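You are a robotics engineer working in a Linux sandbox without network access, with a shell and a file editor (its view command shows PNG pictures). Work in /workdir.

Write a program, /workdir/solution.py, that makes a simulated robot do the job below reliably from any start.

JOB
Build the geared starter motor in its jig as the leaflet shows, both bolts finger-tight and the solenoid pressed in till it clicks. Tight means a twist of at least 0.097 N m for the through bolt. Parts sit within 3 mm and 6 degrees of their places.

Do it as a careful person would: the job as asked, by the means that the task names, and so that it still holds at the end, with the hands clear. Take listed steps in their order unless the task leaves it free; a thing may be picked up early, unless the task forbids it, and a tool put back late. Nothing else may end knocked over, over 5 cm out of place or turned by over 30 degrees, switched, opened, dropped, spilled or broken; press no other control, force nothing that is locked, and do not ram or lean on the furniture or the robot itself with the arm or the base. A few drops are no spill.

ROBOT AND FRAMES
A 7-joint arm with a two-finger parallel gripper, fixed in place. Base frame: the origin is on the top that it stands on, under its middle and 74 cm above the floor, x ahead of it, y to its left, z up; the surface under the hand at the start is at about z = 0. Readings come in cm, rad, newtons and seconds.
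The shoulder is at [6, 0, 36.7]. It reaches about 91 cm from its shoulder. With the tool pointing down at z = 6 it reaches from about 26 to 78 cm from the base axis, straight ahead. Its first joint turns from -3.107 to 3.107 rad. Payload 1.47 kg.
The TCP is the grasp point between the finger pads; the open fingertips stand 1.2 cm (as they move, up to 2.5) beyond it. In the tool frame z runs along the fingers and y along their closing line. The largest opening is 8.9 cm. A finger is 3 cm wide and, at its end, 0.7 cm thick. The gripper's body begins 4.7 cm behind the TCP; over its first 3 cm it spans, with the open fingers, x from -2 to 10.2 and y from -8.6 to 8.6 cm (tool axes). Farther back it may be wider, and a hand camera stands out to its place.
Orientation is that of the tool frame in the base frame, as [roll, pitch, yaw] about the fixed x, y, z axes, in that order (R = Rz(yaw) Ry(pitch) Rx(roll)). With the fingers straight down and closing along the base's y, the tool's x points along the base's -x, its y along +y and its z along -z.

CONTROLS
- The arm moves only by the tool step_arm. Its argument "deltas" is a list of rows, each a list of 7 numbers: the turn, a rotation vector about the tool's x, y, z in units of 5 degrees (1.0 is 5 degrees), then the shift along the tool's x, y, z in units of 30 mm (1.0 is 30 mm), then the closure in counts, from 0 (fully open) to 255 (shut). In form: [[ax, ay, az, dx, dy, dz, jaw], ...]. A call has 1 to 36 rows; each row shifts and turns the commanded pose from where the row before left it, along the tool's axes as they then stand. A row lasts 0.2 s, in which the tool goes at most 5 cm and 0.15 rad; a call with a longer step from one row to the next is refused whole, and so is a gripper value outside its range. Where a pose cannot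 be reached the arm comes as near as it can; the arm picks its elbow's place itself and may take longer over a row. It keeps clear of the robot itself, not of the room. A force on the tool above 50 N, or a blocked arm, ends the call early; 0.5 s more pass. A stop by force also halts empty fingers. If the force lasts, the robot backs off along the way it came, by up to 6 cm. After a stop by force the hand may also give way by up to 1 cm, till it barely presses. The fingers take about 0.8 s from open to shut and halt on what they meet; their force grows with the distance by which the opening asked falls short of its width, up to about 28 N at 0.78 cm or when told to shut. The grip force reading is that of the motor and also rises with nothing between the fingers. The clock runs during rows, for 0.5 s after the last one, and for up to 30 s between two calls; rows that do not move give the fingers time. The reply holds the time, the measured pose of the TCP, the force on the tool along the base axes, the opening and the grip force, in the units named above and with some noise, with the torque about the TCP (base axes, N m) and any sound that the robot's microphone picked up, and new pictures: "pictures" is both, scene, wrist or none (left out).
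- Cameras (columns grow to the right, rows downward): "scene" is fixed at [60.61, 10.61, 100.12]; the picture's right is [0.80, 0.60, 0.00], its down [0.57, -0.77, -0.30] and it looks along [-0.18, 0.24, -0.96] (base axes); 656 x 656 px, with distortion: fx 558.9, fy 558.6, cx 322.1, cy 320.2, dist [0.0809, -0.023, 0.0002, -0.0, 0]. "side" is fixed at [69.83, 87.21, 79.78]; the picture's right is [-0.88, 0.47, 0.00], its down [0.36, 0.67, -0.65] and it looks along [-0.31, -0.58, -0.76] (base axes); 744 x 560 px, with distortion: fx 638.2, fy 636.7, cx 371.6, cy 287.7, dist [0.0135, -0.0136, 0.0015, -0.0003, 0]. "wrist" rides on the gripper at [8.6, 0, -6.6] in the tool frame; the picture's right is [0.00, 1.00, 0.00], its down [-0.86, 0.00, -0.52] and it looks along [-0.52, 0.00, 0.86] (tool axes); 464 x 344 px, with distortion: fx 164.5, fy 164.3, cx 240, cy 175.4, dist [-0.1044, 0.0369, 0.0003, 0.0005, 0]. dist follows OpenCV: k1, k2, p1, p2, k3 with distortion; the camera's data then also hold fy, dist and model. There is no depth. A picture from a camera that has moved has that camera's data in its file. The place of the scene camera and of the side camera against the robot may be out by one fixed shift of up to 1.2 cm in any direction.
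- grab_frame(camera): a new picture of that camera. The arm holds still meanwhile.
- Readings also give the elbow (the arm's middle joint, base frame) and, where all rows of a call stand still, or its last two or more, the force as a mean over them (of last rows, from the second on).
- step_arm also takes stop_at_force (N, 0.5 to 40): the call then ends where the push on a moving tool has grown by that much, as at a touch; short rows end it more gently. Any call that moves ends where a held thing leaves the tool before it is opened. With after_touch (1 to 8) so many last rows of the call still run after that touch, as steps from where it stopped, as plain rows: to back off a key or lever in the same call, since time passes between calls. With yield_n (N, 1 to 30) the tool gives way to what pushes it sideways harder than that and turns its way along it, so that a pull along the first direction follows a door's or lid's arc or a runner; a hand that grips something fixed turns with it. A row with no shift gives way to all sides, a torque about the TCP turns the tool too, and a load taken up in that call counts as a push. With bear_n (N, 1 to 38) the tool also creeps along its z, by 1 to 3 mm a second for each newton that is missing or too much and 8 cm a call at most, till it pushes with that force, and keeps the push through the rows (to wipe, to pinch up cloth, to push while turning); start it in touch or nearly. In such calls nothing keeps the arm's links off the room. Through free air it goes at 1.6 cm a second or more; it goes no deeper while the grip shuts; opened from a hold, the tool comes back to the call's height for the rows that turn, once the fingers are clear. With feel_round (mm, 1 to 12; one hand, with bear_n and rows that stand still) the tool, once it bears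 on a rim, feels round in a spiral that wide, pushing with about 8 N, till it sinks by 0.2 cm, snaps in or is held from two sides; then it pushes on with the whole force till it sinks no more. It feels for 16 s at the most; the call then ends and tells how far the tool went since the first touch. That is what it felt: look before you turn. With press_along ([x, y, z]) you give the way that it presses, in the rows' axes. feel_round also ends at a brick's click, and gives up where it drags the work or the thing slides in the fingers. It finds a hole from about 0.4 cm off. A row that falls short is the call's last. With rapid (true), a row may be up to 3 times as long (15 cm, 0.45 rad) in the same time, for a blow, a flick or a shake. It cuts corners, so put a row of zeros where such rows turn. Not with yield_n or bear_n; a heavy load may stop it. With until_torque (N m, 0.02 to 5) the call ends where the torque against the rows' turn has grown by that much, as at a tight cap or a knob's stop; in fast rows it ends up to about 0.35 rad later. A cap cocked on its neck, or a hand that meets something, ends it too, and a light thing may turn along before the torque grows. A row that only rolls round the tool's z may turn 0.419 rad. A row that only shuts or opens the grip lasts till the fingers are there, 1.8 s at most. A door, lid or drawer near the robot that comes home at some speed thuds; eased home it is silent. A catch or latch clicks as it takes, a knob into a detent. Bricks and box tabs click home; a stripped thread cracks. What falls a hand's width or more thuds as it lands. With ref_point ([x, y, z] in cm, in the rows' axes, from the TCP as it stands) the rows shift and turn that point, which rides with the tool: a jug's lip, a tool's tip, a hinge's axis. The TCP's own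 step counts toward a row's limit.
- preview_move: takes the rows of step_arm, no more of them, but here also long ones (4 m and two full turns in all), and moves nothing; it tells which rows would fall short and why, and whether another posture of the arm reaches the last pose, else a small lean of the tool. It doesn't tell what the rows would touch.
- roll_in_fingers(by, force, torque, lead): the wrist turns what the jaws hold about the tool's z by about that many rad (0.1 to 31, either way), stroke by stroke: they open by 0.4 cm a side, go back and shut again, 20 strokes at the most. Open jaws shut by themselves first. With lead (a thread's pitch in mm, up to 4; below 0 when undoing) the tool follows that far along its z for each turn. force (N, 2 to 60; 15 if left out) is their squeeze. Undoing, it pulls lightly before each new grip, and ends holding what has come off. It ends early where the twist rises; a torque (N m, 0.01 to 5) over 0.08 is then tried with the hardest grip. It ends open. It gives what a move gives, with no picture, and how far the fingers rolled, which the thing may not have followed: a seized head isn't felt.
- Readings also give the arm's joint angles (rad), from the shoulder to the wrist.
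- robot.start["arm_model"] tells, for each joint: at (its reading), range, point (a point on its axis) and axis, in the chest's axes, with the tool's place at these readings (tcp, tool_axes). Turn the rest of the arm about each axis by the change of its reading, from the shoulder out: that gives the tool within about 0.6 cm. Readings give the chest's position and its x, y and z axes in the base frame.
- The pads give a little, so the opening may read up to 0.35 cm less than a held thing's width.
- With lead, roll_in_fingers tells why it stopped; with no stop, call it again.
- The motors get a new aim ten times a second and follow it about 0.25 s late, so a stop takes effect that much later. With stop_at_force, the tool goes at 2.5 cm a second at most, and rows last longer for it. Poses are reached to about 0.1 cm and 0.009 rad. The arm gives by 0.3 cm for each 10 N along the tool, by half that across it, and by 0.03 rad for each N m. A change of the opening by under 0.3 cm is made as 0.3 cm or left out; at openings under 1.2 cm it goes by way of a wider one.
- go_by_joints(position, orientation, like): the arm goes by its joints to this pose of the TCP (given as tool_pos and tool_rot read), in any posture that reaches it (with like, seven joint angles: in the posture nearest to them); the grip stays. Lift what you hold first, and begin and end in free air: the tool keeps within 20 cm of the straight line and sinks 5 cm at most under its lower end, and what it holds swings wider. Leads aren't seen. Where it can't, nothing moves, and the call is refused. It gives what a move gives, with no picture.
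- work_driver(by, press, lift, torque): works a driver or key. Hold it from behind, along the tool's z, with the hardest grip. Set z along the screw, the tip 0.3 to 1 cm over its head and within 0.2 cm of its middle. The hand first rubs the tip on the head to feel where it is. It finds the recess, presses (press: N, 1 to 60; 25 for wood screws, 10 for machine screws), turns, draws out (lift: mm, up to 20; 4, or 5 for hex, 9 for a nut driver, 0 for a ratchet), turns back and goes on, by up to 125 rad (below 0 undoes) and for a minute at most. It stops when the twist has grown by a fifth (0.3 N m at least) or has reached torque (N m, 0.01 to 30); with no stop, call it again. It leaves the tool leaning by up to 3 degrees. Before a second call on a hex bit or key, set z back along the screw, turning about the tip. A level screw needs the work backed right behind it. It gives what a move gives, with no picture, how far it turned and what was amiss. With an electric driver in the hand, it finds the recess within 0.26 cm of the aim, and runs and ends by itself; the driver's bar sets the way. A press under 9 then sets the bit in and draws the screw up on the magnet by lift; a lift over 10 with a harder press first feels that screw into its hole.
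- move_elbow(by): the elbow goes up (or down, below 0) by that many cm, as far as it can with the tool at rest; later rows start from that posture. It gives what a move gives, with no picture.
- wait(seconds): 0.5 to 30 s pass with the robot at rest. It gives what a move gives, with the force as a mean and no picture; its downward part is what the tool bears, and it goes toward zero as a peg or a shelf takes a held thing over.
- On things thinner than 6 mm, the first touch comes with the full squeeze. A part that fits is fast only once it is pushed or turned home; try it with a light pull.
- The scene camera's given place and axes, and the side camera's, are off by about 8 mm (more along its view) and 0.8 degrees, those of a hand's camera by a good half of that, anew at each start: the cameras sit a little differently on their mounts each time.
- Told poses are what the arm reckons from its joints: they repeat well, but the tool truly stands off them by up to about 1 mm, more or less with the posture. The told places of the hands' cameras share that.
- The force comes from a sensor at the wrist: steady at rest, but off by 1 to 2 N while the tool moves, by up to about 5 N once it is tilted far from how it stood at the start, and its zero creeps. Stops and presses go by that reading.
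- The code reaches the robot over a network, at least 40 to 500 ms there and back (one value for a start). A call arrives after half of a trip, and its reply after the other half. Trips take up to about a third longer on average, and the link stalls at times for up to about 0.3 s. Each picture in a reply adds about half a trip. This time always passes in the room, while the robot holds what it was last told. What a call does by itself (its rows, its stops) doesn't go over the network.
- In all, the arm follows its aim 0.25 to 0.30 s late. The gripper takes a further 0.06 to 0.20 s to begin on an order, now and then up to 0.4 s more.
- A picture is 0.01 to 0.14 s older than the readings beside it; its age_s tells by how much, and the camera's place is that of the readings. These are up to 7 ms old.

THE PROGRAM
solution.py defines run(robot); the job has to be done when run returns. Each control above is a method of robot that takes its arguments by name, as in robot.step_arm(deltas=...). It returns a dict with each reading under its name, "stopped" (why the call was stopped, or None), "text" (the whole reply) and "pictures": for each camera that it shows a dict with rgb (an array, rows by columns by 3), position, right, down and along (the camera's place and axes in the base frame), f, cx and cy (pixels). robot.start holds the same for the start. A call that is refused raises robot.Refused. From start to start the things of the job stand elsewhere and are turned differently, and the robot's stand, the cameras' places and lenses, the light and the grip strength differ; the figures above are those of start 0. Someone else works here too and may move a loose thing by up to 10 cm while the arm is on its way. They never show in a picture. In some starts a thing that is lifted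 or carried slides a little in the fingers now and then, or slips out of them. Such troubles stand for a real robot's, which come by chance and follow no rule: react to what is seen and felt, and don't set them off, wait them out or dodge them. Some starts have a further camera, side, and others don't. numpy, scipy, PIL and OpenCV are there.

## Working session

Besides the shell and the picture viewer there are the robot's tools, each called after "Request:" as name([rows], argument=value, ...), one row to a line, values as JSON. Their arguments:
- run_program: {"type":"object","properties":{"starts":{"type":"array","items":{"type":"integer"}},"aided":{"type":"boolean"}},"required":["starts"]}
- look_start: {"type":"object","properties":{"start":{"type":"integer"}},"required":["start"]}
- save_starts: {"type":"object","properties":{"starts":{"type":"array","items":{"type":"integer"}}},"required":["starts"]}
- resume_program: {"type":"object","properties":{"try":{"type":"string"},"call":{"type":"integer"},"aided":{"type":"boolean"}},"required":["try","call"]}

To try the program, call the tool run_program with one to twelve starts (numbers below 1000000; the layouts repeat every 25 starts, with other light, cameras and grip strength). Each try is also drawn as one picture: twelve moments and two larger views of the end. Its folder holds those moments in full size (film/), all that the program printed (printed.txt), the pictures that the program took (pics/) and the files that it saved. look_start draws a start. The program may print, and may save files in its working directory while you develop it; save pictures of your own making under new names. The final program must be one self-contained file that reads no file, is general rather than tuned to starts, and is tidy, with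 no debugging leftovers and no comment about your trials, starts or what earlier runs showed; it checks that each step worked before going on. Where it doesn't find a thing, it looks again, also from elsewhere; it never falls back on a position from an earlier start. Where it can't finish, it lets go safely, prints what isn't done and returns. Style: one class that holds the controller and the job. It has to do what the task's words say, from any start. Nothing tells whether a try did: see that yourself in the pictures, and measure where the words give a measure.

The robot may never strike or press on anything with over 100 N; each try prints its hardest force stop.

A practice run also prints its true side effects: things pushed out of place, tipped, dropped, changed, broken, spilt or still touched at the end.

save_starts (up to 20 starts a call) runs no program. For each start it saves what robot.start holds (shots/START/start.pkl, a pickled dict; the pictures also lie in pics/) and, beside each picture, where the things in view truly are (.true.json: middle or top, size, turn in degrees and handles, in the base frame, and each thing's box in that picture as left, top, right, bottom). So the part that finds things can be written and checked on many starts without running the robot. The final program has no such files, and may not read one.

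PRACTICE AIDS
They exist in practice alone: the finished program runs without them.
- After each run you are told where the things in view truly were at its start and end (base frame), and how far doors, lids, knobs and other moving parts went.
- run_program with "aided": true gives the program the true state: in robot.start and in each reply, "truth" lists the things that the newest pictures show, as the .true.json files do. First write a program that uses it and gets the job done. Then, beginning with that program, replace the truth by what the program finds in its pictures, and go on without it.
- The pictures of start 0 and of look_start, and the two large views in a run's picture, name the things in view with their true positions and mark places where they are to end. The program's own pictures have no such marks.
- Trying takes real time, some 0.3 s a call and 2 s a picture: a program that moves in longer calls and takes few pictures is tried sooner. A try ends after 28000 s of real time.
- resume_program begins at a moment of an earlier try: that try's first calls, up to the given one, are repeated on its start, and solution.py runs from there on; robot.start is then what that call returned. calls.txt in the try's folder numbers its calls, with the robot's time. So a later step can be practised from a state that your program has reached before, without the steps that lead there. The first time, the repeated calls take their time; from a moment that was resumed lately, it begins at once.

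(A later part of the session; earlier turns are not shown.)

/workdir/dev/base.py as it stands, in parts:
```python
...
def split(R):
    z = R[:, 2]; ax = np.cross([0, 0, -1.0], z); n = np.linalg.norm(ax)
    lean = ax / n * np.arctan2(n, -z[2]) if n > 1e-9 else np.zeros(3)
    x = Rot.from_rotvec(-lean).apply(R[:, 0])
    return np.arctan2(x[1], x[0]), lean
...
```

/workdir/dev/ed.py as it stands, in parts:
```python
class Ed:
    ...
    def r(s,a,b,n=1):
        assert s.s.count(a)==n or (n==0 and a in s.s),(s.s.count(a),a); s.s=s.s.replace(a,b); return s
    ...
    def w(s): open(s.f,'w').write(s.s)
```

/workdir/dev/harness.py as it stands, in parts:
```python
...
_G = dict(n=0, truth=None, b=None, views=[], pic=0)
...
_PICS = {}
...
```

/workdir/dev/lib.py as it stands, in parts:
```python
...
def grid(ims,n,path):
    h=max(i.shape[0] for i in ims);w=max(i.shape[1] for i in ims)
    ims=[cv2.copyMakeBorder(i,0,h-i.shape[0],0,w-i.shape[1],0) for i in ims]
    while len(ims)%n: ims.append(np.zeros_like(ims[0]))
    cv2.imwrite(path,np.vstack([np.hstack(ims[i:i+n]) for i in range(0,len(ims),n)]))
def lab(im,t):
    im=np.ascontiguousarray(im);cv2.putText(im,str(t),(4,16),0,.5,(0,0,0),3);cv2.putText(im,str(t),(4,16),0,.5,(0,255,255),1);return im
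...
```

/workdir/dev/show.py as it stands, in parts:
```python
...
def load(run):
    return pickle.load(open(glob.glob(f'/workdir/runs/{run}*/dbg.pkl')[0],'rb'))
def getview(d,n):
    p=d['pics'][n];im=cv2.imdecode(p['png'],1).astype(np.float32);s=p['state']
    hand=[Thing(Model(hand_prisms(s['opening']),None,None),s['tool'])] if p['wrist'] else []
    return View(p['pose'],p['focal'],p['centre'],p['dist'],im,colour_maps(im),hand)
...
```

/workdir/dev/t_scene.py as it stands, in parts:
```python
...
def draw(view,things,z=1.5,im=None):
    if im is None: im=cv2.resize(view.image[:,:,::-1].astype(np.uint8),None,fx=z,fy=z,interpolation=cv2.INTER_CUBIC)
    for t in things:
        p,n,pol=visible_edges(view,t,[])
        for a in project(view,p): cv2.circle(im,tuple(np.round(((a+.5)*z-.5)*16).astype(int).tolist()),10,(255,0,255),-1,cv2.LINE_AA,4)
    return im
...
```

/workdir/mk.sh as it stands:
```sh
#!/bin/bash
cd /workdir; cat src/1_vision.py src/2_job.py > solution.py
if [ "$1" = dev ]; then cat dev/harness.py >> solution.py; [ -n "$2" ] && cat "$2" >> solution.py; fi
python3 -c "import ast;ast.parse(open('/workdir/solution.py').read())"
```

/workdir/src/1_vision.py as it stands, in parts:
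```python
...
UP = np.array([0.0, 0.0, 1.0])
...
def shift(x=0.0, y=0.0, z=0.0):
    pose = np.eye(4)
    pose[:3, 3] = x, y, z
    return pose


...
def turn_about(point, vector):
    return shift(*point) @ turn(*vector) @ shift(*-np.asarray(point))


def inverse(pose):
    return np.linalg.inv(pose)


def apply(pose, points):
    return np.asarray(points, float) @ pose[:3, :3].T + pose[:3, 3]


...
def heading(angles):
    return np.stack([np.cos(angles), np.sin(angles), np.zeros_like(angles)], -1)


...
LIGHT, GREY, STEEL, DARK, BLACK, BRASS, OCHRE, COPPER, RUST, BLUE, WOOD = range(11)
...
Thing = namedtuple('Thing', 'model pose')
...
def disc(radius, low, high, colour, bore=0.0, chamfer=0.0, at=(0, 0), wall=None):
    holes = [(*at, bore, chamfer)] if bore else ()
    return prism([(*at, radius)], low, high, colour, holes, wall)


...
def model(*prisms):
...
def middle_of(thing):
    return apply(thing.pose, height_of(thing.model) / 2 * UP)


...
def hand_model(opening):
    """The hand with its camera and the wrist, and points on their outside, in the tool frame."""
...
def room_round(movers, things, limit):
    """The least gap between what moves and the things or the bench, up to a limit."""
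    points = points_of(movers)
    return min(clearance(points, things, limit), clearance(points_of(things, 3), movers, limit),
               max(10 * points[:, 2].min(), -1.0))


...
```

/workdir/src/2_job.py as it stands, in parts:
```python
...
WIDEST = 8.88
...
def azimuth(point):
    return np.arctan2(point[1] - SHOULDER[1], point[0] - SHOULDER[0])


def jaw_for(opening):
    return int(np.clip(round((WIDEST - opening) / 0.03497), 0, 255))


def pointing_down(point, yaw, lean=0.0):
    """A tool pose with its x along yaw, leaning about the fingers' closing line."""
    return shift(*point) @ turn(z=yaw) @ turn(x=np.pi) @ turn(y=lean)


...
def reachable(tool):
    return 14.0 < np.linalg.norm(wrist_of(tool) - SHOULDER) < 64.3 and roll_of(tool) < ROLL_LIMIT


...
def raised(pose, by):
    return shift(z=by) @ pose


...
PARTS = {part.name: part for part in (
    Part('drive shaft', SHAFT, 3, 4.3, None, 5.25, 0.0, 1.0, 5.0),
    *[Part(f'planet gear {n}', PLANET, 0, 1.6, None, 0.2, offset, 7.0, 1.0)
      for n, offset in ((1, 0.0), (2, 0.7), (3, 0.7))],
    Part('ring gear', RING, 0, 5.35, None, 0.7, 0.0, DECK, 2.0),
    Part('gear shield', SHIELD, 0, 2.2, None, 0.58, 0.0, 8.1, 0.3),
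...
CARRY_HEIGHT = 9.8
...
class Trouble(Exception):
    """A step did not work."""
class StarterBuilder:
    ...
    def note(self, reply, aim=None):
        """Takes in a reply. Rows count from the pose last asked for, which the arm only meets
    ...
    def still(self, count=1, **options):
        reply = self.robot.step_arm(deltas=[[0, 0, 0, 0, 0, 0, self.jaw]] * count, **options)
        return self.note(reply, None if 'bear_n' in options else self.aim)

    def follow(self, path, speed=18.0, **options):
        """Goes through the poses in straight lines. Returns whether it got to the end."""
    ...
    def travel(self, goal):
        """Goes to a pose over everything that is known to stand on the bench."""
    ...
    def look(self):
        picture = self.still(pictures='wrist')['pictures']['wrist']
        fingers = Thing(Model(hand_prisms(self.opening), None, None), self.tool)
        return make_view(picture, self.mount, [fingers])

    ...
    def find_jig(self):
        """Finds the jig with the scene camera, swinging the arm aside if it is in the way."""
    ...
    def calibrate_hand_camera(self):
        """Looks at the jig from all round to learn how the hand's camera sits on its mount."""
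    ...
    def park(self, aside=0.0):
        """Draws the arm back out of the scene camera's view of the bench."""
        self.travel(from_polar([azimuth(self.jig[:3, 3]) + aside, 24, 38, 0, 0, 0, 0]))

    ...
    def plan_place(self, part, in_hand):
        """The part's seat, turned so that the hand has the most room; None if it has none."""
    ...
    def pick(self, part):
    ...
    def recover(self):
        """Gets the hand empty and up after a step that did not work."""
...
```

```bash
cd /workdir && cat dev/harness.py dev/sum.sh dev/seg.sh dev/t1.py dev/show.py dev/mkres.py dev/ed.py; ls runs | tail -30; nproc; free -g
```

```text
# ================================================================== DEV HARNESS
import pickle, traceback, functools, os, time
np.set_printoptions(precision=3, suppress=True, linewidth=220)
_SKIP = ('t', 'tool_pos', 'tool_rot', 'wrist_force', 'torque', 'grip_width', 'gripper_force', 'joint angles', 'elbow', 'chest position', 'chest axes', 'taken', 'mean force')
_G = dict(n=0, truth=None, b=None, views=[], pic=0)
def _p6(T):
    l = swing(UP, T[:3, 2]); return np.r_[T[:3, 3], np.degrees(l[:2]), np.degrees(yaw_of(turn(*-l) @ T))].round(2)
class _Log:
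    def __init__(s, r): s.r = r; s.start = r.start; s.Refused = r.Refused
    def __getattr__(s, name):
        f = getattr(s.r, name)
        def g(**k):
            try: o = f(**k)
            except s.Refused as e:
                print('   REFUSED', name, e); _G['n'] += 1; raise
            _G['n'] += 1
            if o.get('pictures'): _G['pic'] = _G['n']
            if o.get('truth') and o.get('pictures'): _G['truth'] = o['truth']
            a = {x: (len(y) if x == 'deltas' else np.round(y, 2).tolist() if isinstance(y, (list, float)) else y) for x, y in k.items() if x not in ('like', 'position', 'orientation')}
            ex = [l for l in o['text'].split('\n') if l.split(':')[0] not in _SKIP and not l.startswith('joints allow')]
            if 'tool_pos' in o:
                print(f"  #{_G['n']} t{o['t']} {name[:4]}", *[f'{x[:4]}={y}' for x, y in a.items()], 'p', o['tool_pos'], 'F', o['wrist_force'], 'Tz', o['torque'][2], 'w', o['grip_width'], o['gripper_force'], 'e', round(o['elbow'][2]), *[x.split(': the force on the tool changed by')[0] for x in ex])
            else: print(f"  #{_G['n']}", name, a, *ex)
            return o
        return g
def _wrapf(name, after):
    f = globals()[name]
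    @functools.wraps(f)
    def g(*a, **k):
        r = f(*a, **k); after(r, *a, **k); return r
    globals()[name] = g
def _wrapm(name, after=None, before=None):
    f = getattr(StarterBuilder, name, None)
    if f is None: return
    def g(s, *a, **k):
        if before: before(s, *a, **k)
        try: r = f(s, *a, **k)
        except Trouble as e:
            if not getattr(e, 'told', 0): print('!! TROUBLE in', name, ':', e); e.told = 1
            raise
        if after: after(s, r, *a, **k)
        return r
    setattr(StarterBuilder, name, g)
def _mname(m):
    return next((p.name.rstrip(' 123') for p in PARTS.values() if p.model is m), 'jig' if m is JIG else '?')
def _fit_after(r, views, thing, others, sigmas, *a, **k):
    if views[0].focal[0] > 300 or _G.get('quiet'): return
    n = _mname(thing.model); tr = ''
    c = apply(r.pose, (0, 0, thing.model.points[:, 2].max() / 2))
    T = [t for t in (_G['truth'] or []) if t['name'] == n]
    if T:
        t = min(T, key=lambda t: np.linalg.norm(c - t['centre'])); tr = f"truth {t['centre']} foot {t['foot_top_z'][0]} yaw {t['yaw']} tilt {t['tilt']}"
    print(f"    fit {n} {r.score:.2f}", _p6(r.pose), 'd', (r.pose[:3, 3] - thing.pose[:3, 3]).round(2), tr)
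    _G['views'].append((_G['pic'], n, r.pose, r.score))
_wrapf('fit_pose', _fit_after)
_wrapf('calibrate', lambda r, *a: print('CAL mount', r[0][:3, 3], Rotation.from_matrix(r[0][:3, :3]).as_rotvec(), 'jig', _p6(r[1]), 'err', round(r[2], 3)))
_PICS = {}
def _state(s):
    d = {k: (v.copy() if isinstance(v, (dict, set, list)) else v) for k, v in s.__dict__.items() if k not in ('robot', 'reply', 'fixed', 'held', 'loose')}
    d['loose'] = [(_mname(x.model), *x[1:]) for x in s.loose]
    d['fixed'] = [t.pose for t in s.fixed]; d['held'] = s.held and s.held.name
    return d
def _keep(s, v, *a, **k):
    _PICS[_G['n']] = dict(pose=v.pose, focal=v.focal, centre=v.centre, dist=v.dist, png=cv2.imencode('.png', v.image.astype(np.uint8))[1], wrist=bool(v.hand), state=_state(s), truth=_G['truth'])
_wrapm('look', _keep); _wrapm('overview', _keep)
_STATES = {}
def _mark(tag):
    def f(s, part=None, *a, **k):
        print(f"== {tag} {part.name if part else ''} after call {_G['n']}"); _STATES[_G['n']] = _state(s)
    return f
for _n in ('pick', 'place', 'recover', 'screw', 'press_home', 'put_back', 'search', 'set_upright'): _wrapm(_n, before=_mark(_n))
_wrapm('see_held', lambda s, r, *a, **k: print('    in hand', _p6(turn(x=np.pi) @ s.in_hand)))
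_wrapm('plan_grasp', lambda s, r, *a, **k: print('    grasp', polar(r)))
def _loose(s, r, *a, **k):
    now = [(_mname(x.model), *_p6(x.pose).round(1).tolist(), round(x.score, 2)) for x in s.loose]; old = _G.get('loose', []); _G['loose'] = now
    df = lambda A, B: [a for a in A if not any(a[0] == b[0] and abs(a[1] - b[1]) + abs(a[2] - b[2]) < 3 for b in B)]
    if df(now, old) or df(old, now): print('LOOSE +', df(now, old), '-', df(old, now))
def _loose0(s, *a, **k): _G['loose'] = [(_mname(x.model), *_p6(x.pose).round(1).tolist(), round(x.score, 2)) for x in s.loose]
def _quiet(name):
    f = getattr(StarterBuilder, name)
    def g(s, *a, **k):
        q = _G.get('quiet', 0); _G['quiet'] = 1
        if not q: _loose0(s)
        try: return f(s, *a, **k)
        finally:
            _G['quiet'] = q
            if not q: _loose(s, None)
    setattr(StarterBuilder, name, g)
_quiet('survey'); _quiet('review'); _quiet('calibrate_hand_camera')
def _true_in_hand(s, *a, **k):
    if not s.held: return
    c = middle_of(Thing(s.held.model, s.tool @ s.in_hand)); T = [t for t in _G['truth'] or [] if s.held.name.startswith(t['name'])]
    if T:
        t = min(T, key=lambda t: np.linalg.norm(c - t['centre'])); d = (t['centre'] - c) @ s.tool[:3, :3]
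        if np.linalg.norm(d) > .22 or 1 < t['tilt'] < 179: print('!! SLID', s.held.name, 'call', _G['n'], d.round(2), 'tilt', t['tilt'])
_wrapm('see_held', before=_true_in_hand)
_wrapm('lower', lambda s, r, e, h, *a, **k: print('    GAP', round(r, 2), 'off', (s.tool[:2, 3] - h[:2, 3]).round(2)))
_wrapm('see_built', lambda s, r, v, p, *a, **k: print('    SEEN', p.name, _p6(r.pose), round(r.score, 2)))
_wrapm('see_carrier', lambda s, r, *a, **k: print('    carrier', round(np.degrees(yaw_of(r)), 1), [t['yaw'] for t in _G['truth'] or [] if t['name'] == 'drive shaft']))
def _restore(b, d):
    d = dict(d); b.held = PARTS.get(d.pop('held')); b.loose = [Sighting(next(p.model for p in PARTS.values() if p.name.startswith(x[0])), *x[1:]) for x in d.pop('loose')]; [d.pop(k, 0) for k in ('tool', 'opening', 'aim', 'free_moves')]
    b.fixed = [Thing(m, p) for m, p in zip((STAND, RACKS, LEAFLET), d.pop('fixed'))]; b.__dict__.update(d)
def _main(b): b.build()
def run(robot):
    b = StarterBuilder(_Log(robot)); _G['b'] = b; t0 = time.process_time()
    try: _main(b)
    except Exception: print('!! CRASH', *[l for l in traceback.format_exc().split('\n') if '^^' not in l and '~~' not in l][-8:], sep='\n')
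    finally:
        pickle.dump(dict(pics=_PICS, fits=_G['views'], states=_STATES), open('dbg.pkl', 'wb'))
    print('END cpu', round(time.process_time() - t0)); print(' ' * 3000)
#!/bin/bash
# sum.sh 015 016 ... : short digest of runs
for r in "$@"; do for d in /workdir/runs/${r}_*; do echo "### $(basename $d)"
grep -E "^!!|^LOOSE|^Not|^== (search|set_up)|REFUSED|heard: [^s]|left the|Error|Trouble:|passed its limit|^  File.*in [a-z]" $d/printed.txt | grep -v "^LOOSE + \[('armature.*('solenoid" | sed 's/  */ /g; s/ step delt=[0-9]*//; s/ F \[[^]]*\] Tz [^ ]*//; s/; the commanded pose.*//; s/!! TROUBLE in/!!/; s/ after call [0-9]*//; s/the held thing left the tool/LEFT/' | awk '!s[$0]++' | cut -c1-${W:-170} | head -${N:-16}
echo "probes $(awk '/^== place/{n=0} /stop=8/{n++} /GAP/{printf "%d%s ",n,($2>.2||$2<-.2)?"("$2")":""}' $d/printed.txt)"
done; done
#!/bin/bash
# seg.sh 015_start1 from to : log between calls
awk -v a="$2" -v b="$3" '/^  #/{n=substr($1,2)+0} n>=a && n<=b' /workdir/runs/$1/printed.txt | sed 's/  */ /g; s/\[ /[/g; s/; the commanded pose.*//' | cut -c1-${W:-170}
from show import *
import time
def builder(d,n):
    b=StarterBuilder.__new__(StarterBuilder);s=dict(d['states'].get(n) or d['pics'][n]['state'])
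    b.held=PARTS.get(s.pop('held'));b.loose=[Sighting(MOD[x[0]],*x[1:]) for x in s.pop('loose')]
    b.fixed=[Thing(m,p) for m,p in zip((STAND,RACKS,LEAFLET),s.pop('fixed'))];b.__dict__.update(s);return b
def nm(m): return next(k for k,v in MOD.items() if v is m)
if __name__=='__main__':
  np.set_printoptions(precision=2,suppress=True)
  for run,n in (('017_start4',69),('017_start2',80),('017_start2',78)):
    d=load(run);v=getview(d,n);b=builder(d,n);t=time.time();k=len(b.loose)
    if not v.hand: seen=b.spot_jig(v,[b.jig],5);v=v._replace(pose=b.jig@inverse(seen)@v.pose);b.survey(v)
    else: b.review(v,b.tool)
    print(run,[(nm(s.model),s.pose[:3,3],round(s.score,2)) for s in b.loose[k:]],time.time()-t)
    for s in b.loose[k:]:
        t=time.time()
        try: print(polar(b.plan_grasp(PARTS['planet gear 3' if '4' in run else 'planet gear 2'],s)),time.time()-t)
        except Trouble as e: print(e,time.time()-t)
  d=load('017_start9')
  for n,p in ((39,1),(141,3)):
    b=builder(d,n);P=PARTS[f'planet gear {p}'];t=time.time();s,g=b.choose(P);ih=inverse(g)@s.pose;print(polar(g),polar(b.jig@b.plan_place(P,ih)@inverse(ih)),time.time()-t)
# show.py RUN call [call ...]  (env Z zoom, C cols, O=0 no overlay, CROP=x0,y0,x1,y1) -> dev/a.png
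import os
from t_scene import *
exec(open('/workdir/src/2_job.py').read())
def load(run):
    return pickle.load(open(glob.glob(f'/workdir/runs/{run}*/dbg.pkl')[0],'rb'))
def getview(d,n):
    p=d['pics'][n];im=cv2.imdecode(p['png'],1).astype(np.float32);s=p['state']
    hand=[Thing(Model(hand_prisms(s['opening']),None,None),s['tool'])] if p['wrist'] else []
    return View(p['pose'],p['focal'],p['centre'],p['dist'],im,colour_maps(im),hand)
MOD={p.name.rstrip(' 123'):p.model for p in PARTS.values()};MOD['jig']=JIG
if __name__=='__main__':
    ims=[];Z=float(os.environ.get('Z',1.3))
    for a in sys.argv[1:]:
        if a.startswith('0') or a.startswith('r'): run=a.lstrip('r');d=load(run);continue
        n=int(a);v=getview(d,n)
        th=[Thing(MOD[m],p) for k,m,p,s in d['fits'] if k==n and m in MOD and s>.25] if os.environ.get('O','1')=='1' else []
        im=draw(v,th,Z)
        if 'CROP' in os.environ:
            x0,y0,x1,y1=[int(float(x)*Z) for x in os.environ['CROP'].split(',')];im=np.ascontiguousarray(im[y0:y1,x0:x1])
        ims.append(lab(im,f'{run}#{n}'))
    h=max(i.shape[0] for i in ims);w=max(i.shape[1] for i in ims)
    ims=[cv2.copyMakeBorder(i,0,h-i.shape[0],0,w-i.shape[1],cv2.BORDER_CONSTANT) for i in ims]
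    grid(ims,int(os.environ.get('C',2)),'/workdir/dev/a.png')
import sys,pickle,base64
d=pickle.load(open(f'/workdir/runs/{sys.argv[1]}/dbg.pkl','rb'));n=int(sys.argv[2])
s=d['states'].get(n) or d['pics'][n]['state']
print('import base64\n_ST=pickle.loads(base64.b64decode(%r))'%base64.b64encode(pickle.dumps(s)))
class Ed:
    def __init__(s,f): s.f='/workdir/'+f; s.s=open(s.f).read()
    def r(s,a,b,n=1):
        assert s.s.count(a)==n or (n==0 and a in s.s),(s.s.count(a),a); s.s=s.s.replace(a,b); return s
    def cut(s,a,b,new):
        assert s.s.count(a)==1,(s.s.count(a),a); i=s.s.index(a); j=s.s.index(b,i+len(a)); s.s=s.s[:i]+new+s.s[j:]; return s
    def w(s): open(s.f,'w').write(s.s)
011_start7
012_start7
013_start7
014_start7
015_start1
015_start2
015_start3
015_start4
016_start2
017_start1
017_start2
017_start3
017_start4
017_start5
017_start6
017_start8
017_start9
018_start3
019_start1
019_start10
019_start11
019_start12
019_start13
019_start14
019_start15
019_start16
019_start17
019_start18
019_start2
019_start8
2
               total        used        free      shared  buff/cache   available
Mem:               3           0           3           0           0           3
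Swap:              0           0           0
```

View /workdir/start0/pics/000_scene.png

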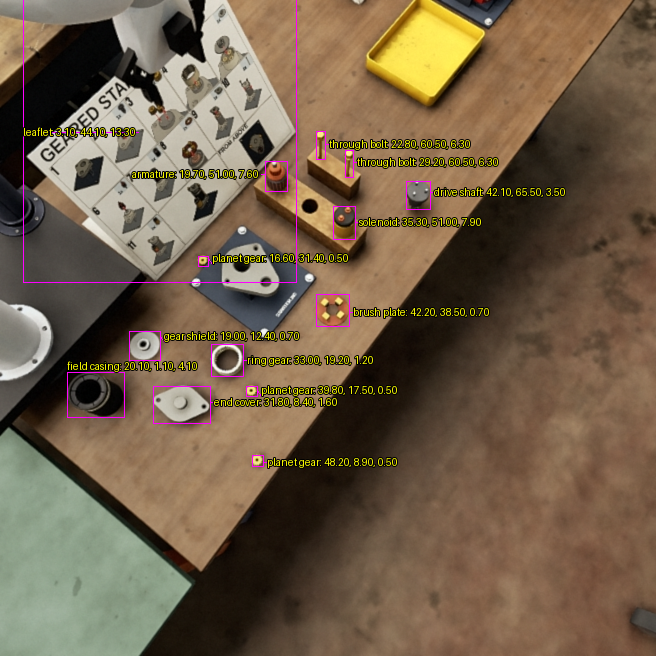

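```bash
cd /workdir && cp -r src src_019 && PYTHONPATH=dev python3 - <<'E'
from ed import Ed
Ed('src/2_job.py').r('''    def overview(self, camera='scene'):
''','''    def look_at(self, point, yaw, distance=10.0):
        """A view of a point from as near as the open hand safely gets; None if it gets nowhere."""
        hand, things, outward = hand_model(WIDEST), self.things(), azimuth(point)
        for further in range(0, 25, 3):
            for lean in (0.0, 0.25, -0.25, 0.5, 0.75):
                pose = (turn_about(point, lean * heading(outward - np.pi / 2))
                        @ pointing_down(point + (distance + further) * UP, outward + yaw))
                if (pose[2, 3] > CARRY_HEIGHT + 1 and reachable(pose) and reachable(raised(pose, 6))
                        and room_round([Thing(hand, pose)], things, 3.0) > 2.5):
                    self.jaw = 0
                    self.travel(pose)
                    return self.look()
        return None

    def overview(self, camera='scene'):
''').w()
E
cat > dev/x_drop.py <<'E'

def _drop_travel(b, goal, rng):
    """travels and opens the jaws at a random row"""
    orig = b.robot
    class R:
        Refused = orig.Refused; start = orig.start; done = False
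        def __getattr__(s, n): return getattr(orig, n)
        def step_arm(s, deltas, **k):
            if not s.done:
                i = int(rng.integers(0, len(deltas))); s.done = True
                b.jaw = jaw_for(b.opening + 2.5)
                deltas = [r if j < i else r[:6] + [b.jaw] for j, r in enumerate(deltas)][:i + 4]
                b.note(orig.step_arm(deltas=deltas, **k)); raise Trouble('dropped')
    b.robot = R()
    try: b.travel(goal)
    except Trouble: pass
    b.robot = orig
def _main(b):
    b.find_jig(); b.calibrate_hand_camera()
    rng = np.random.default_rng(int(abs(b.jig[0, 3]) * 1000))
    o = b.robot.preview_move(deltas=[[0, 0, 0, 1, 0, 0, 0], [0, 0, 0, 20, 0, 0, 0]]); print({k: v for k, v in o.items() if k != 'truth'})
    o = b.robot.preview_move(deltas=[[0, 0, 0, 1, 0, 0, 0]]); print({k: v for k, v in o.items() if k != 'truth'})
    print(b.robot.start['arm_model'])
    b.park(); b.overview()
    for part in PARTS.values():
        try: b.pick(part)
        except Trouble:
            b.recover(); continue
        seat = b.plan_place(part, b.in_hand)
        if seat is None: b.recover(); continue
        before = [t['centre'] for t in _PICS[max(n for n in _PICS if not _PICS[n]['wrist'])]['truth'] if part.name.startswith(t['name'])]
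        _drop_travel(b, raised(b.jig @ seat @ inverse(b.in_hand), part.lead + 2), rng)
        lost = middle_of(Thing(part.model, b.tool @ b.in_hand)); b.held = None
        b.still(5); b.follow([raised(b.aim, 5)]); b.jaw = 0; b.park(); b.overview(); n0 = _G['n']
        T = [t for t in _G['truth'] if part.name.startswith(t['name'])]
        T = [t for t in T if len(T) == 1 or all(np.linalg.norm(np.subtract(t['centre'], c)) > 0.05 for c in before)]
        if not T: print('DROP', part.name, 'lost', lost, 'not in view'); continue
        t = T[0]; c = np.array(t['centre']); calls = []
        b.fixed.append(Thing(model(disc(max(t['size'][:2]) / 2, 0, max(t['foot_top_z'][1], 0.5), DARK)), shift(*c[:2])))
        if c[2] > -1:
            for yaw in (-2.1, 0, 2.1):
                try:
                    if b.look_at(c + rng.normal(0, 0.7, 3), yaw): calls.append(_G['n'])
                except Trouble: pass
        print('DROP', part.name, 'scene', n0, 'views', calls, 'lost', lost, 'jigframe', apply(inverse(b.jig), c), t)
E
./mk.sh dev dev/x_drop.py; python3 -c "
import json;print(json.load(open('/workdir/shots/1/pics/000_scene.true.json')))" | cut -c1-900
```

```text
{'time_s': 0.0, 'things': [{'name': 'drive shaft', 'centre': [72.7, 19.2, 3.5], 'size': [4.4, 4.4, 7.0], 'yaw': 82.0, 'tilt': 0, 'foot_top_z': [0.0, 7.0], 'box': [510, 359, 539, 384]}, {'name': 'planet gear', 'centre': [24.6, -16.9, 0.5], 'size': [1.6, 1.6, 1.0], 'yaw': -15.0, 'tilt': 0, 'foot_top_z': [0.0, 1.0], 'box': [204, 302, 215, 311]}, {'name': 'planet gear', 'centre': [30.0, 7.2, 0.5], 'size': [1.6, 1.6, 1.0], 'yaw': 167.0, 'tilt': 0, 'foot_top_z': [0.0, 1.0], 'box': [317, 250, 326, 261]}, {'name': 'planet gear', 'centre': [42.7, 21.4, 0.5], 'size': [1.6, 1.6, 1.0], 'yaw': -125.0, 'tilt': 0, 'foot_top_z':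 [0.0, 1.0], 'box': [410, 254, 421, 264]}, {'name': 'ring gear', 'centre': [59.1, 1.4, 1.2], 'size': [5.4, 5.4, 2.4], 'yaw': -130.0, 'tilt': 0, 'foot_top_z': [0.0, 2.4], 'box': [382, 365, 412, 396]}, {'name': 'gear shield', 'centre': [40.7, -23.7, 0.7], 'size': [5.4, 5.4, 1.4], '
```

Request:
run_program(starts=[3,4,5,6,7,9,10,13], aided=true)

```text
start 3: the program ran to its end; ended at 633 s after 298 calls; force stops 0; side effects: starter solenoid on the floor; picture: runs/020_start3/film.png
truly, at the start (base frame, cm): drive shaft middle [27.8, -25.8, 3.5], turned 162.0 degrees; planet gear middle [38.4, -62.6, 0.5], turned 106.0 degrees; planet gear middle [34.5, -30.0, 0.5], turned 118.0 degrees; planet gear middle [16.3, -25.5, 0.5], turned -30.0 degrees; ring gear middle [35.1, -40.4, 1.2], turned -29.0 degrees; gear shield middle [30.8, -68.4, 0.7], turned -100.0 degrees; armature middle [14.7, -19.0, 7.6], turned 90.0 degrees; field casing middle [11.2, -54.3, 4.1], turned -76.0 degrees; brush plate middle [34.5, -53.4, 0.7], turned -154.0 degrees; end cover middle [17.0, -70.1, 1.6], turned 162.0 degrees; through bolt middle [24.2, -9.5, 6.3], turned 90.0 degrees; through bolt middle [17.8, -9.5, 6.3], turned 90.0 degrees; solenoid middle [30.3, -19.0, 7.9], turned 90.0 degrees
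truly, at the end (base frame, cm): drive shaft middle [27.7, -25.9, 3.5], turned 158.0 degrees; planet gear middle [36.0, -59.0, 0.5], turned 100.0 degrees; planet gear middle [10.8, -25.6, 0.5], turned 118.0 degrees; planet gear middle [20.0, -36.0, 2.3], turned -65.0 degrees; ring gear middle [24.0, -37.6, 7.2], turned -142.0 degrees; gear shield middle [26.1, -53.3, 0.7], turned -69.0 degrees; armature middle [7.6, -27.1, 2.0], turned -140.0 degrees; field casing middle [11.1, -52.8, 4.1], turned -75.0 degrees; brush plate middle [34.5, -53.4, 0.7], turned -155.0 degrees; end cover middle [20.1, -54.0, 1.6], turned -13.0 degrees; through bolt middle [27.5, -12.2, 0.5], turned -82.0 degrees; through bolt middle [21.3, -18.7, 5.7], turned -158.0 degrees; solenoid middle [66.5, -18.1, -72.0], turned 156.0 degrees; leaflet middle [-8.2, -44.9, 13.3], turned 99.0 degrees

start 4: the program ran to its end; ended at 714 s after 278 calls; force stops 0; side effects: starter drive on the floor; picture: runs/020_start4/film.png
truly, at the start (base frame, cm): drive shaft middle [55.1, 1.4, 3.5], turned 134.0 degrees; planet gear middle [35.6, -6.2, 0.5], turned 166.0 degrees; planet gear middle [33.3, -21.9, 0.5], turned 122.0 degrees; planet gear middle [76.5, -12.1, 0.5], turned -51.0 degrees; ring gear middle [60.1, -11.4, 1.2], turned 71.0 degrees; gear shield middle [67.8, -16.6, 0.7], turned 84.0 degrees; armature middle [27.4, -6.6, 7.6], turned 135.0 degrees; field casing middle [50.5, -31.1, 4.1], turned 85.0 degrees; brush plate middle [67.4, -33.3, 0.7], turned -86.0 degrees; end cover middle [58.5, -45.4, 1.6], turned 56.0 degrees; through bolt middle [27.4, 6.9, 6.3], turned 135.0 degrees; through bolt middle [22.8, 2.3, 6.3], turned 135.0 degrees; solenoid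 middle [38.4, 4.4, 7.9], turned 135.0 degrees; leaflet middle [27.2, -37.3, 13.3], turned 129.0 degrees
truly, at the end (base frame, cm): drive shaft middle [29.0, 41.1, -72.3], turned -35.0 degrees; planet gear middle [37.5, -6.4, 0.5], turned 152.0 degrees; planet gear middle [33.4, -21.8, 0.5], turned 144.0 degrees; planet gear middle [63.2, -13.9, 0.5], turned -22.0 degrees; ring gear middle [60.0, -11.2, 1.2], turned 68.0 degrees; gear shield middle [63.7, -16.4, 1.2], turned 87.0 degrees; armature middle [28.7, -12.4, 2.0], turned -58.0 degrees; field casing middle [50.1, 15.3, 3.1], turned 105.0 degrees; brush plate middle [57.9, -25.4, 0.7], turned -104.0 degrees; end cover middle [56.7, -44.7, 1.6], turned 53.0 degrees; through bolt middle [27.4, 6.8, 6.3], turned 97.0 degrees; through bolt middle [41.6, -6.5, 3.7], turned 174.0 degrees; solenoid middle [29.4, 13.0, 2.0], turned 47.0 degrees; scrap tray middle [-1.8, 27.9, 1.8], turned 135.0 degrees

start 5: the program ran to its end; ended at 739 s after 288 calls; force stops 0; side effects: starter bolt on the floor; picture: runs/020_start5/film.png
truly, at the start (base frame, cm): drive shaft middle [45.9, 57.2, 3.5], turned -163.0 degrees; planet gear middle [26.9, 17.2, 0.5], turned -77.0 degrees; planet gear middle [41.2, 35.9, 0.5], turned 27.0 degrees; planet gear middle [15.7, 36.5, 0.5], turned 154.0 degrees; ring gear middle [47.1, 21.6, 1.2], turned -1.0 degrees; gear shield middle [30.5, 1.0, 0.7], turned -29.0 degrees; armature middle [19.7, 51.0, 7.6], turned 90.0 degrees; field casing middle [19.5, 14.0, 4.1], turned -31.0 degrees; brush plate middle [38.2, 23.6, 0.7], turned 61.0 degrees; end cover middle [43.3, 9.5, 1.6], turned 24.0 degrees; through bolt middle [29.2, 60.5, 6.3],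 turned 90.0 degrees; through bolt middle [22.8, 60.5, 6.3], turned 90.0 degrees; solenoid middle [35.3, 51.0, 7.9], turned 90.0 degrees; leaflet middle [-0.5, 45.0, 13.3], turned 97.0 degrees
truly, at the end (base frame, cm): drive shaft middle [25.4, 43.7, 1.7], turned 69.0 degrees; planet gear middle [25.1, 14.5, 0.5], turned 96.0 degrees; planet gear middle [43.2, 46.5, 0.8], turned 97.0 degrees; planet gear middle [19.2, 35.6, 1.3], turned 156.0 degrees; ring gear middle [45.3, 25.1, 1.2], turned 7.0 degrees; gear shield middle [36.1, 14.7, 0.7], turned 42.0 degrees; armature middle [29.8, 16.2, 2.0], turned -148.0 degrees; field casing middle [19.5, 14.0, 4.1], turned -31.0 degrees; brush plate middle [41.2, 15.2, 0.9], turned -51.0 degrees; end cover middle [44.1, 9.7, 1.6], turned 69.0 degrees; through bolt middle [73.5, 29.1, -73.5], turned -167.0 degrees; through bolt middle [27.8, 58.4, 0.5], turned 91.0 degrees; solenoid middle [32.8, 45.0, 3.6], turned 158.0 degrees; leaflet middle [-0.5, 45.0, 13.3], turned 97.0 degrees

start 6: the program ran to its end; ended at 570 s after 251 calls; force stops 0; side effects: none; picture: runs/020_start6/film.png
truly, at the start (base frame, cm): drive shaft middle [35.8, 13.5, 3.5], turned 81.0 degrees; planet gear middle [34.8, 4.6, 0.5], turned 90.0 degrees; planet gear middle [30.4, 1.4, 0.5], turned -142.0 degrees; planet gear middle [52.5, 38.2, 0.5], turned 66.0 degrees; ring gear middle [25.9, 11.3, 1.2], turned 34.0 degrees; gear shield middle [52.9, 13.7, 0.7], turned -42.0 degrees; armature middle [24.7, 46.0, 7.6], turned 90.0 degrees; field casing middle [19.5, 1.0, 4.1], turned 51.0 degrees; brush plate middle [48.1, 29.6, 0.7], turned 101.0 degrees; end cover middle [39.1, -5.7, 1.6], turned 179.0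 degrees; through bolt middle [34.2, 55.5, 6.3], turned 90.0 degrees; through bolt middle [27.8, 55.5, 6.3], turned 90.0 degrees; solenoid middle [40.3, 46.0, 7.9], turned 90.0 degrees
truly, at the end (base frame, cm):

start 7: the program ran to its end; ended at 549 s after 260 calls; force stops 0; side effects: none; picture: runs/020_start7/film.png
truly, at the start (base frame, cm): drive shaft middle [39.0, -4.5, 3.5], turned 108.0 degrees; planet gear middle [60.0, -12.6, 0.5], turned 114.0 degrees; planet gear middle [76.6, -17.4, 0.5], turned 141.0 degrees; planet gear middle [57.2, -18.0, 0.5], turned 8.0 degrees; ring gear middle [50.2, 4.7, 1.2], turned -94.0 degrees; gear shield middle [55.0, -6.9, 0.7], turned 88.0 degrees; armature middle [27.4, -6.6, 7.6], turned 135.0 degrees; field casing middle [51.9, -37.1, 4.1], turned 16.0 degrees; brush plate middle [68.5, -16.2, 0.7], turned 70.0 degrees; end cover middle [69.4, -31.0, 1.6], turned 125.0 degrees; through bolt middle [27.4, 6.9, 6.3], turned 135.0 degrees; through bolt middle [22.8, 2.3, 6.3], turned 135.0 degrees; solenoid middle [38.4, 4.5, 7.9], turned 135.0 degrees
truly, at the end (base frame, cm):

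start 9: the program ran to its end; ended at 509 s after 223 calls; force stops 0; side effects: none; picture: runs/020_start9/film.png
truly, at the start (base frame, cm): drive shaft middle [44.1, 39.3, 3.5], turned -168.0 degrees; planet gear middle [21.4, 43.3, 0.5], turned 147.0 degrees; planet gear middle [16.5, 23.1, 0.5], turned -12.0 degrees; planet gear middle [35.2, -4.7, 0.5], turned -34.0 degrees; ring gear middle [40.8, 17.7, 1.2], turned 153.0 degrees; gear shield middle [42.3, 7.3, 0.7], turned 75.0 degrees; armature middle [19.7, 51.0, 7.6], turned 90.0 degrees; field casing middle [23.5, 19.5, 4.1], turned -97.0 degrees; brush plate middle [33.1, 6.4, 0.7], turned 77.0 degrees; end cover middle [20.5, 5.9, 1.6], turned -76.0 degrees; through bolt middle [29.2, 60.5, 6.3], turned 90.0 degrees; through bolt middle [22.8, 60.5, 6.3], turned 90.0 degrees; solenoid middle [35.3, 51.0, 7.9], turned 90.0 degrees; leaflet middle [2.4, 44.8, 13.3], turned 87.0 degrees
truly, at the end (base frame, cm): drive shaft middle [25.9, 34.6, 7.6], turned 166.0 degrees; planet gear middle [12.8, 42.8, 0.5], turned 15.0 degrees; planet gear middle [16.5, 23.1, 0.5], turned -12.0 degrees; planet gear middle [35.2, -4.7, 0.5], turned -34.0 degrees; ring gear middle [39.0, 20.0, 1.2], turned 154.0 degrees; gear shield middle [42.3, 7.3, 0.7], turned 75.0 degrees; armature middle [20.9, 45.8, 2.0], turned -90.0 degrees; field casing middle [18.0, 15.7, 3.1], turned -49.0 degrees; brush plate middle [33.3, 8.7, 0.7], turned 77.0 degrees; end cover middle [30.6, 13.8, 1.8], turned 16.0 degrees; through bolt middle [26.5, 43.6, 0.5], turned 85.0 degrees; through bolt middle [23.2, 44.3, 0.5], turned -79.0 degrees; solenoid middle [36.9, 75.3, 2.0], turned -176.0 degrees; scrap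 tray middle [23.5, 96.0, 1.8], turned 90.0 degrees; leaflet middle [2.4, 44.8, 13.3], turned 87.0 degrees

start 10: the program ran to its end; ended at 617 s after 284 calls; force stops 0; side effects: none; picture: runs/020_start10/film.png
truly, at the start (base frame, cm): drive shaft middle [34.1, 13.7, 3.5], turned -11.0 degrees; planet gear middle [60.0, -1.7, 0.5], turned -41.0 degrees; planet gear middle [41.5, -16.3, 0.5], turned -5.0 degrees; planet gear middle [57.4, 4.1, 0.5], turned -39.0 degrees; ring gear middle [34.8, -25.0, 1.2], turned -104.0 degrees; gear shield middle [50.1, -10.4, 0.7], turned -133.0 degrees; armature middle [50.0, 22.2, 7.6], turned 45.0 degrees; field casing middle [32.8, -0.7, 4.1], turned 154.0 degrees; brush plate middle [38.9, -7.4, 0.7], turned 46.0 degrees; end cover middle [18.9, -20.5, 1.6], turned -71.0 degrees; through bolt middle [63.4, 22.2, 6.3], turned 45.0 degrees; through bolt middle [58.9, 26.7, 6.3], turned 45.0 degrees; solenoid middle [61.0, 11.1, 7.9], turned 45.0 degrees
truly, at the end (base frame, cm): drive shaft middle [36.9, 14.5, 1.7], turned -55.0 degrees; planet gear middle [50.6, 9.4, 0.8], turned 136.0 degrees; planet gear middle [42.4, -13.7, 0.5], turned -6.0 degrees; planet gear middle [41.8, 6.4, 2.2], turned 71.0 degrees; ring gear middle [32.6, -26.8, 1.2], turned -103.0 degrees; gear shield middle [49.1, -6.5, 0.7], turned -117.0 degrees; armature middle [50.0, 22.1, 7.6], turned 40.0 degrees; field casing middle [45.9, -12.5, 3.1], turned -138.0 degrees; brush plate middle [35.6, -6.8, 0.7], turned -68.0 degrees; end cover middle [21.8, -24.6, 1.6], turned -72.0 degrees; through bolt middle [51.2, 7.5, 1.1], turned 149.0 degrees; through bolt middle [57.3, 26.1, 10.6], turned 30.0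 degrees; solenoid middle [61.5, -1.4, 2.0], turned -13.0 degrees

start 13: the program ran to its end; ended at 645 s after 295 calls; force stops 0; side effects: starter ring on the floor; picture: runs/020_start13/film.png
truly, at the start (base frame, cm): drive shaft middle [58.8, 34.1, 3.5], turned 175.0 degrees; planet gear middle [47.5, 36.8, 0.5], turned 37.0 degrees; planet gear middle [80.1, 27.1, 0.5], turned -172.0 degrees; planet gear middle [57.6, 42.9, 0.5], turned -80.0 degrees; ring gear middle [82.2, 9.3, 1.2], turned -87.0 degrees; gear shield middle [49.1, 43.4, 0.7], turned 7.0 degrees; armature middle [29.0, 19.7, 7.6], turned -180.0 degrees; field casing middle [68.2, 17.9, 4.1], turned 137.0 degrees; brush plate middle [67.4, 36.4, 0.7], turned -143.0 degrees; end cover middle [79.0, 39.4, 1.6], turned -92.0 degrees; through bolt middle [19.5, 29.2, 6.3], turned -180.0 degrees; through bolt middle [19.5, 22.8, 6.3], turned -180.0 degrees; solenoid middle [29.0, 35.3, 7.9], turned -180.0 degrees; leaflet middle [39.6, -2.2, 13.3], turned -169.0 degrees
truly, at the end (base frame, cm): drive shaft middle [57.8, 13.8, 1.7], turned -83.0 degrees; planet gear middle [46.0, 25.0, 2.3], turned -67.0 degrees; planet gear middle [82.4, 25.6, 0.5], turned -18.0 degrees; planet gear middle [51.0, 30.9, 1.3], turned -54.0 degrees; ring gear middle [-7.0, 153.5, -71.3], turned -51.0 degrees; gear shield middle [47.0, 30.6, 6.7], turned 7.0 degrees; armature middle [83.4, 35.8, 2.0], turned -110.0 degrees; field casing middle [64.5, 12.0, 3.1], turned 173.0 degrees; brush plate middle [79.0, 21.2, 0.7], turned 147.0 degrees; end cover middle [73.4, 40.5, 1.6], turned -72.0 degrees; through bolt middle [19.5, 29.2, 6.3], turned 174.0 degrees; through bolt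 middle [27.0, 26.6, 5.8], turned 119.0 degrees; solenoid middle [46.2, 30.7, 11.2], turned 178.0 degrees; leaflet middle [39.5, -2.4, 13.3], turned -170.0 degrees
```

```bash
cd /workdir && grep -m3 -E "^\{" runs/020_start3/printed.txt | cut -c1-1500; cat > dev/drops.py <<'E'
import re,glob,ast,numpy as np
def drops(pat='020'):
    R=[]
    for d in sorted(glob.glob(f'/workdir/runs/{pat}_*')):
        for l in open(d+'/printed.txt'):
            if not l.startswith('DROP'): continue
            m=re.match(r"DROP (.*) scene (\d+) views (\[.*?\]) lost \[(.*?)\] jigframe \[(.*?)\] (\{.*\})",l)
            if m: R.append(dict(run=d.split('/')[-1],part=m[1],scene=int(m[2]),views=eval(m[3]),lost=np.array(m[4].split(),float),jf=np.array(m[5].split(),float),t=ast.literal_eval(m[6])))
            else:
                m=re.match(r"DROP (.*) lost \[(.*?)\]",l);R.append(dict(run=d.split('/')[-1],part=m[1],lost=np.array(m[2].split(),float),t=None,views=[]))
    return R
if __name__=='__main__':
    by={}
    for r in drops():
        t=r['t'];by.setdefault(r['part'].rstrip(' 123'),[]).append(f"s{r['run'][9:]}:"+('?' if not t else f"t{t['tilt']}/z{t['foot_top_z'][0]}/d{np.linalg.norm(r['lost'][:2]-t['centre'][:2]):.0f}"))
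    for k,v in by.items(): print(k,' '.join(v))
E
python3 dev/drops.py; grep -h -A8 "CRASH" runs/020_*/printed.txt | head -20; grep -h "TROUBLE" runs/020_*/printed.txt | sort | uniq -c
```

```text
{'stopped': None, 'text': 'every row is in reach', 'every row is in reach': '', 'pictures': {}}
{'stopped': None, 'text': 'every row is in reach', 'every row is in reach': '', 'pictures': {}}
{'at': [-0.96028, -0.16563, 0.44052, 2.10399, 0.07645, 1.18874, 2.58815], 'range': [[-3.05433, 3.05433], [-2.02458, 2.05949], [-3.05433, 3.05433], [-0.05236, 3.15905], [-3.05433, 3.05433], [-1.65806, 3.10669], [-3.05433, 3.05433]], 'point': [[6.0, 0.0, 0.0], [6.0, 0.0, 0.0], [3.23, 3.96, 28.9], [7.75, 1.4, 29.69], [37.54, -16.32, 24.08], [37.54, -16.32, 24.08], [44.01, -20.31, 14.38]], 'axis': [[0.0, 0.0, 1.0], [0.8194, 0.5732, 0.0], [-0.0945, 0.135, 0.9863], [0.5001, 0.8631, -0.0703], [0.7893, -0.4877, -0.373], [0.5259, 0.8506, 0.0006], [0.0001, 0.0007, -1.0]], 'slides': [False, False, False, False, False, False, False], 'tcp': [44.01, -20.3, -0.6], 'tool_axes': [[-1.0, 0.0004, -0.0001], [0.0004, 1.0, 0.0007], [0.0001, 0.0007, -1.0]]}
drive shaft s10:t75/z-2.1/d8 s13:t75/z-2.0/d11 s3:t0/z0.0/d5 s5:t75/z-2.2/d10 s6:t87/z-1.2/d10 s7:t75/z-2.1/d22 s9:t78/z4.4/d1
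planet gear s10:t90/z-0.2/d9 s10:t0/z6.0/d1 s10:t0/z0.0/d8 s13:t0/z0.8/d6 s13:t64/z1.1/d1 s13:t180/z0.0/d11 s3:t0/z6.0/d5 s3:t0/z6.0/d4 s3:t0/z0.0/d5 s4:t0/z0.0/d5 s4:t0/z0.0/d3 s4:t0/z0.0/d10 s5:t90/z-0.3/d13 s5:t0/z0.0/d10 s5:t0/z0.8/d4 s6:t0/z0.0/d5 s6:t0/z0.0/d8 s7:t90/z-0.3/d12 s7:t180/z0.8/d3
ring gear s10:t0/z0.0/d8 s13:t90/z-0.9/d26 s3:t0/z6.0/d2 s4:t0/z0.0/d9 s5:t0/z0.0/d10 s6:t0/z6.0/d0 s7:t0/z0.0/d14 s9:t0/z0.0/d9
gear shield s10:t0/z0.0/d7 s13:t0/z6.0/d4 s3:t0/z0.0/d10 s4:t16/z-0.3/d10 s5:t0/z0.0/d7 s6:t180/z0.0/d14 s7:t180/z0.0/d12
armature s10:t0/z2.7/d11 s13:t90/z-0.4/d39 s3:t90/z-0.6/d15 s4:t90/z-0.6/d12 s5:t90/z-0.4/d18 s6:t13/z2.6/d0 s7:t90/z-0.5/d6 s9:t90/z-0.1/d5
field casing s10:t90/z-0.6/d19 s13:t90/z-1.2/d14 s3:t0/z0.0/d4 s4:t90/z-0.5/d31 s6:t90/z-1.2/d14 s7:t90/z-0.5/d11 s9:t90/z-1.1/d11
brush plate s10:t0/z0.0/d9 s13:t0/z0.0/d33 s3:t0/z0.0/d6 s4:t0/z0.0/d15 s5:t5/z-0.1/d21 s6:t0/z0.0/d9 s7:t0/z0.0/d7 s9:t0/z0.0/d7
through bolt s10:t17/z4.4/d8 s10:t84/z-0.6/d3 s13:t86/z4.3/d4 s13:? s3:t90/z4.6/d3 s3:t88/z-0.7/d8 s4:t56/z-0.6/d6 s4:t0/z0.0/d9 s5:t88/z-0.5/d10 s5:t88/z-74.7/d48 s7:t92/z-0.1/d5 s7:? s9:t88/z-0.7/d5 s9:t88/z-0.6/d4
solenoid s10:t90/z-0.5/d16 s13:t0/z7.4/d0 s3:t90/z-74.7/d45 s4:t90/z-0.4/d22 s5:t143/z-1.1/d11 s6:t0/z4.1/d8 s7:t0/z4.1/d12 s9:t90/z-0.6/d27
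end cover s13:t180/z0.0/d2 s3:t180/z0.0/d18 s4:t0/z0.0/d10 s5:t0/z0.0/d6 s6:t0/z0.0/d23 s7:t43/z-1.5/d9 s9:t3/z0.0/d6
      2 !! TROUBLE in pick : the arm was stopped on its way
      1 !! TROUBLE in pick : the end cover is not between the fingers
      1 !! TROUBLE in pick : the field casing is not seen clearly
      1 !! TROUBLE in pick : the fingers met something beside the planet gear 2
      1 !! TROUBLE in pick : the planet gear 2 is not between the fingers
      1 !! TROUBLE in plan_grasp : the hand cannot get at the gear shield
      3 !! TROUBLE in plan_grasp : the hand cannot get at the planet gear 1
      3 !! TROUBLE in plan_grasp : the hand cannot get at the planet gear 2
      3 !! TROUBLE in plan_grasp : the hand cannot get at the planet gear 3
      1 !! TROUBLE in search : the drive shaft was not found
```

```bash
cd /workdir/dev && cat t_scene.py | head -30; cat > m_drop.py <<'E'
from show import *
from drops import drops
R=[r for r in drops() if r['t'] and r['views'] and (r['t']['tilt']>2 or r['t']['foot_top_z'][0]>0.9) ]
ims=[];cache={}
for r in R:
    if r['run'] not in cache: cache={r['run']:load(r['run'])}
    v=getview(cache[r['run']],r['views'][len(r['views'])//2])
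    im=np.ascontiguousarray(draw(v,[],1)[60:260,130:350]);ims.append(lab(im,f"{r['run'][9:]} {r['part'][:9]} t{r['t']['tilt']}"))
print(len(ims));grid(ims,8,'a.png')
E
python3 m_drop.py
```

```text
import sys,time,json,glob; sys.path.insert(0,'/workdir/dev')
from lib import grid,lab,pickle
exec(open('/workdir/src/1_vision.py').read())
np.set_printoptions(precision=2,suppress=True,linewidth=200)
def truth(i):
    T={}
    for f in glob.glob(f'/workdir/shots/{i}/pics/*.true.json'):
        for x in json.load(open(f))['things']: T[(x['name'],tuple(x['centre']))]=x
    return list(T.values())
def draw(view,things,z=1.5,im=None):
    if im is None: im=cv2.resize(view.image[:,:,::-1].astype(np.uint8),None,fx=z,fy=z,interpolation=cv2.INTER_CUBIC)
    for t in things:
        p,n,pol=visible_edges(view,t,[])
        for a in project(view,p): cv2.circle(im,tuple(np.round(((a+.5)*z-.5)*16).astype(int).tolist()),10,(255,0,255),-1,cv2.LINE_AA,4)
    return im
K={'drive shaft':(SHAFT,3),'planet gear':(PLANET,0),'ring gear':(RING,0),'gear shield':(SHIELD,0),'field casing':(CASING,0),'brush plate':(BRUSH_PLATE,4),'end cover':(COVER,2)}
if __name__=='__main__':
  ims=[]
  for i in map(int,sys.argv[1:]):
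    t0=time.time()
    v=make_view(pickle.load(open(f'/workdir/shots/{i}/start.pkl','rb'))['pictures']['scene']);T=truth(i)
    a=[x for x in T if x['name']=='armature'][0];J=shift(*a['centre'][:2])@turn(z=np.radians(a['yaw']))@shift(-17,-5.3)
    c=colour_search(v,JIG,[shift(35,0)@turn(z=y)@shift(0,1.8) for y in np.arange(36)*np.pi/18],60,count=3)
    fs=[fit_pose([v],Thing(JIG,scan_level(v,Thing(JIG,f.pose),[],1.0)),[],[2,2,1,0,0,.2],(4,3,2,1.5,1.5)) for f in c]
    f=fs[0];print(i,'jig',[(round(a.score,2),round(b.score,2)) for a,b in zip(c,fs)],(inverse(J)@f.pose)[:3,3],round(yaw_of(inverse(J)@f.pose),3),round(time.time()-t0,1))
    v=v._replace(pose=J@inverse(f.pose)@v.pose)
    fixed=[Thing(JIG,J),Thing(RACKS,J),Thing(STAND,np.eye(4))]
    l=colour_search(v,LEAFLET,[J@shift(0,16)@turn(z=y)@turn(x=LEAFLET_SLOPE) for y in np.radians(np.arange(-21,22,3))],16)[0]
    lf=fit_pose([v],Thing(LEAFLET,l.pose),[],[2,2,0,0,0,.1],(8,5,3,2,1.5))
    L=[x for x in T if x['name']=='leaflet']
58
```

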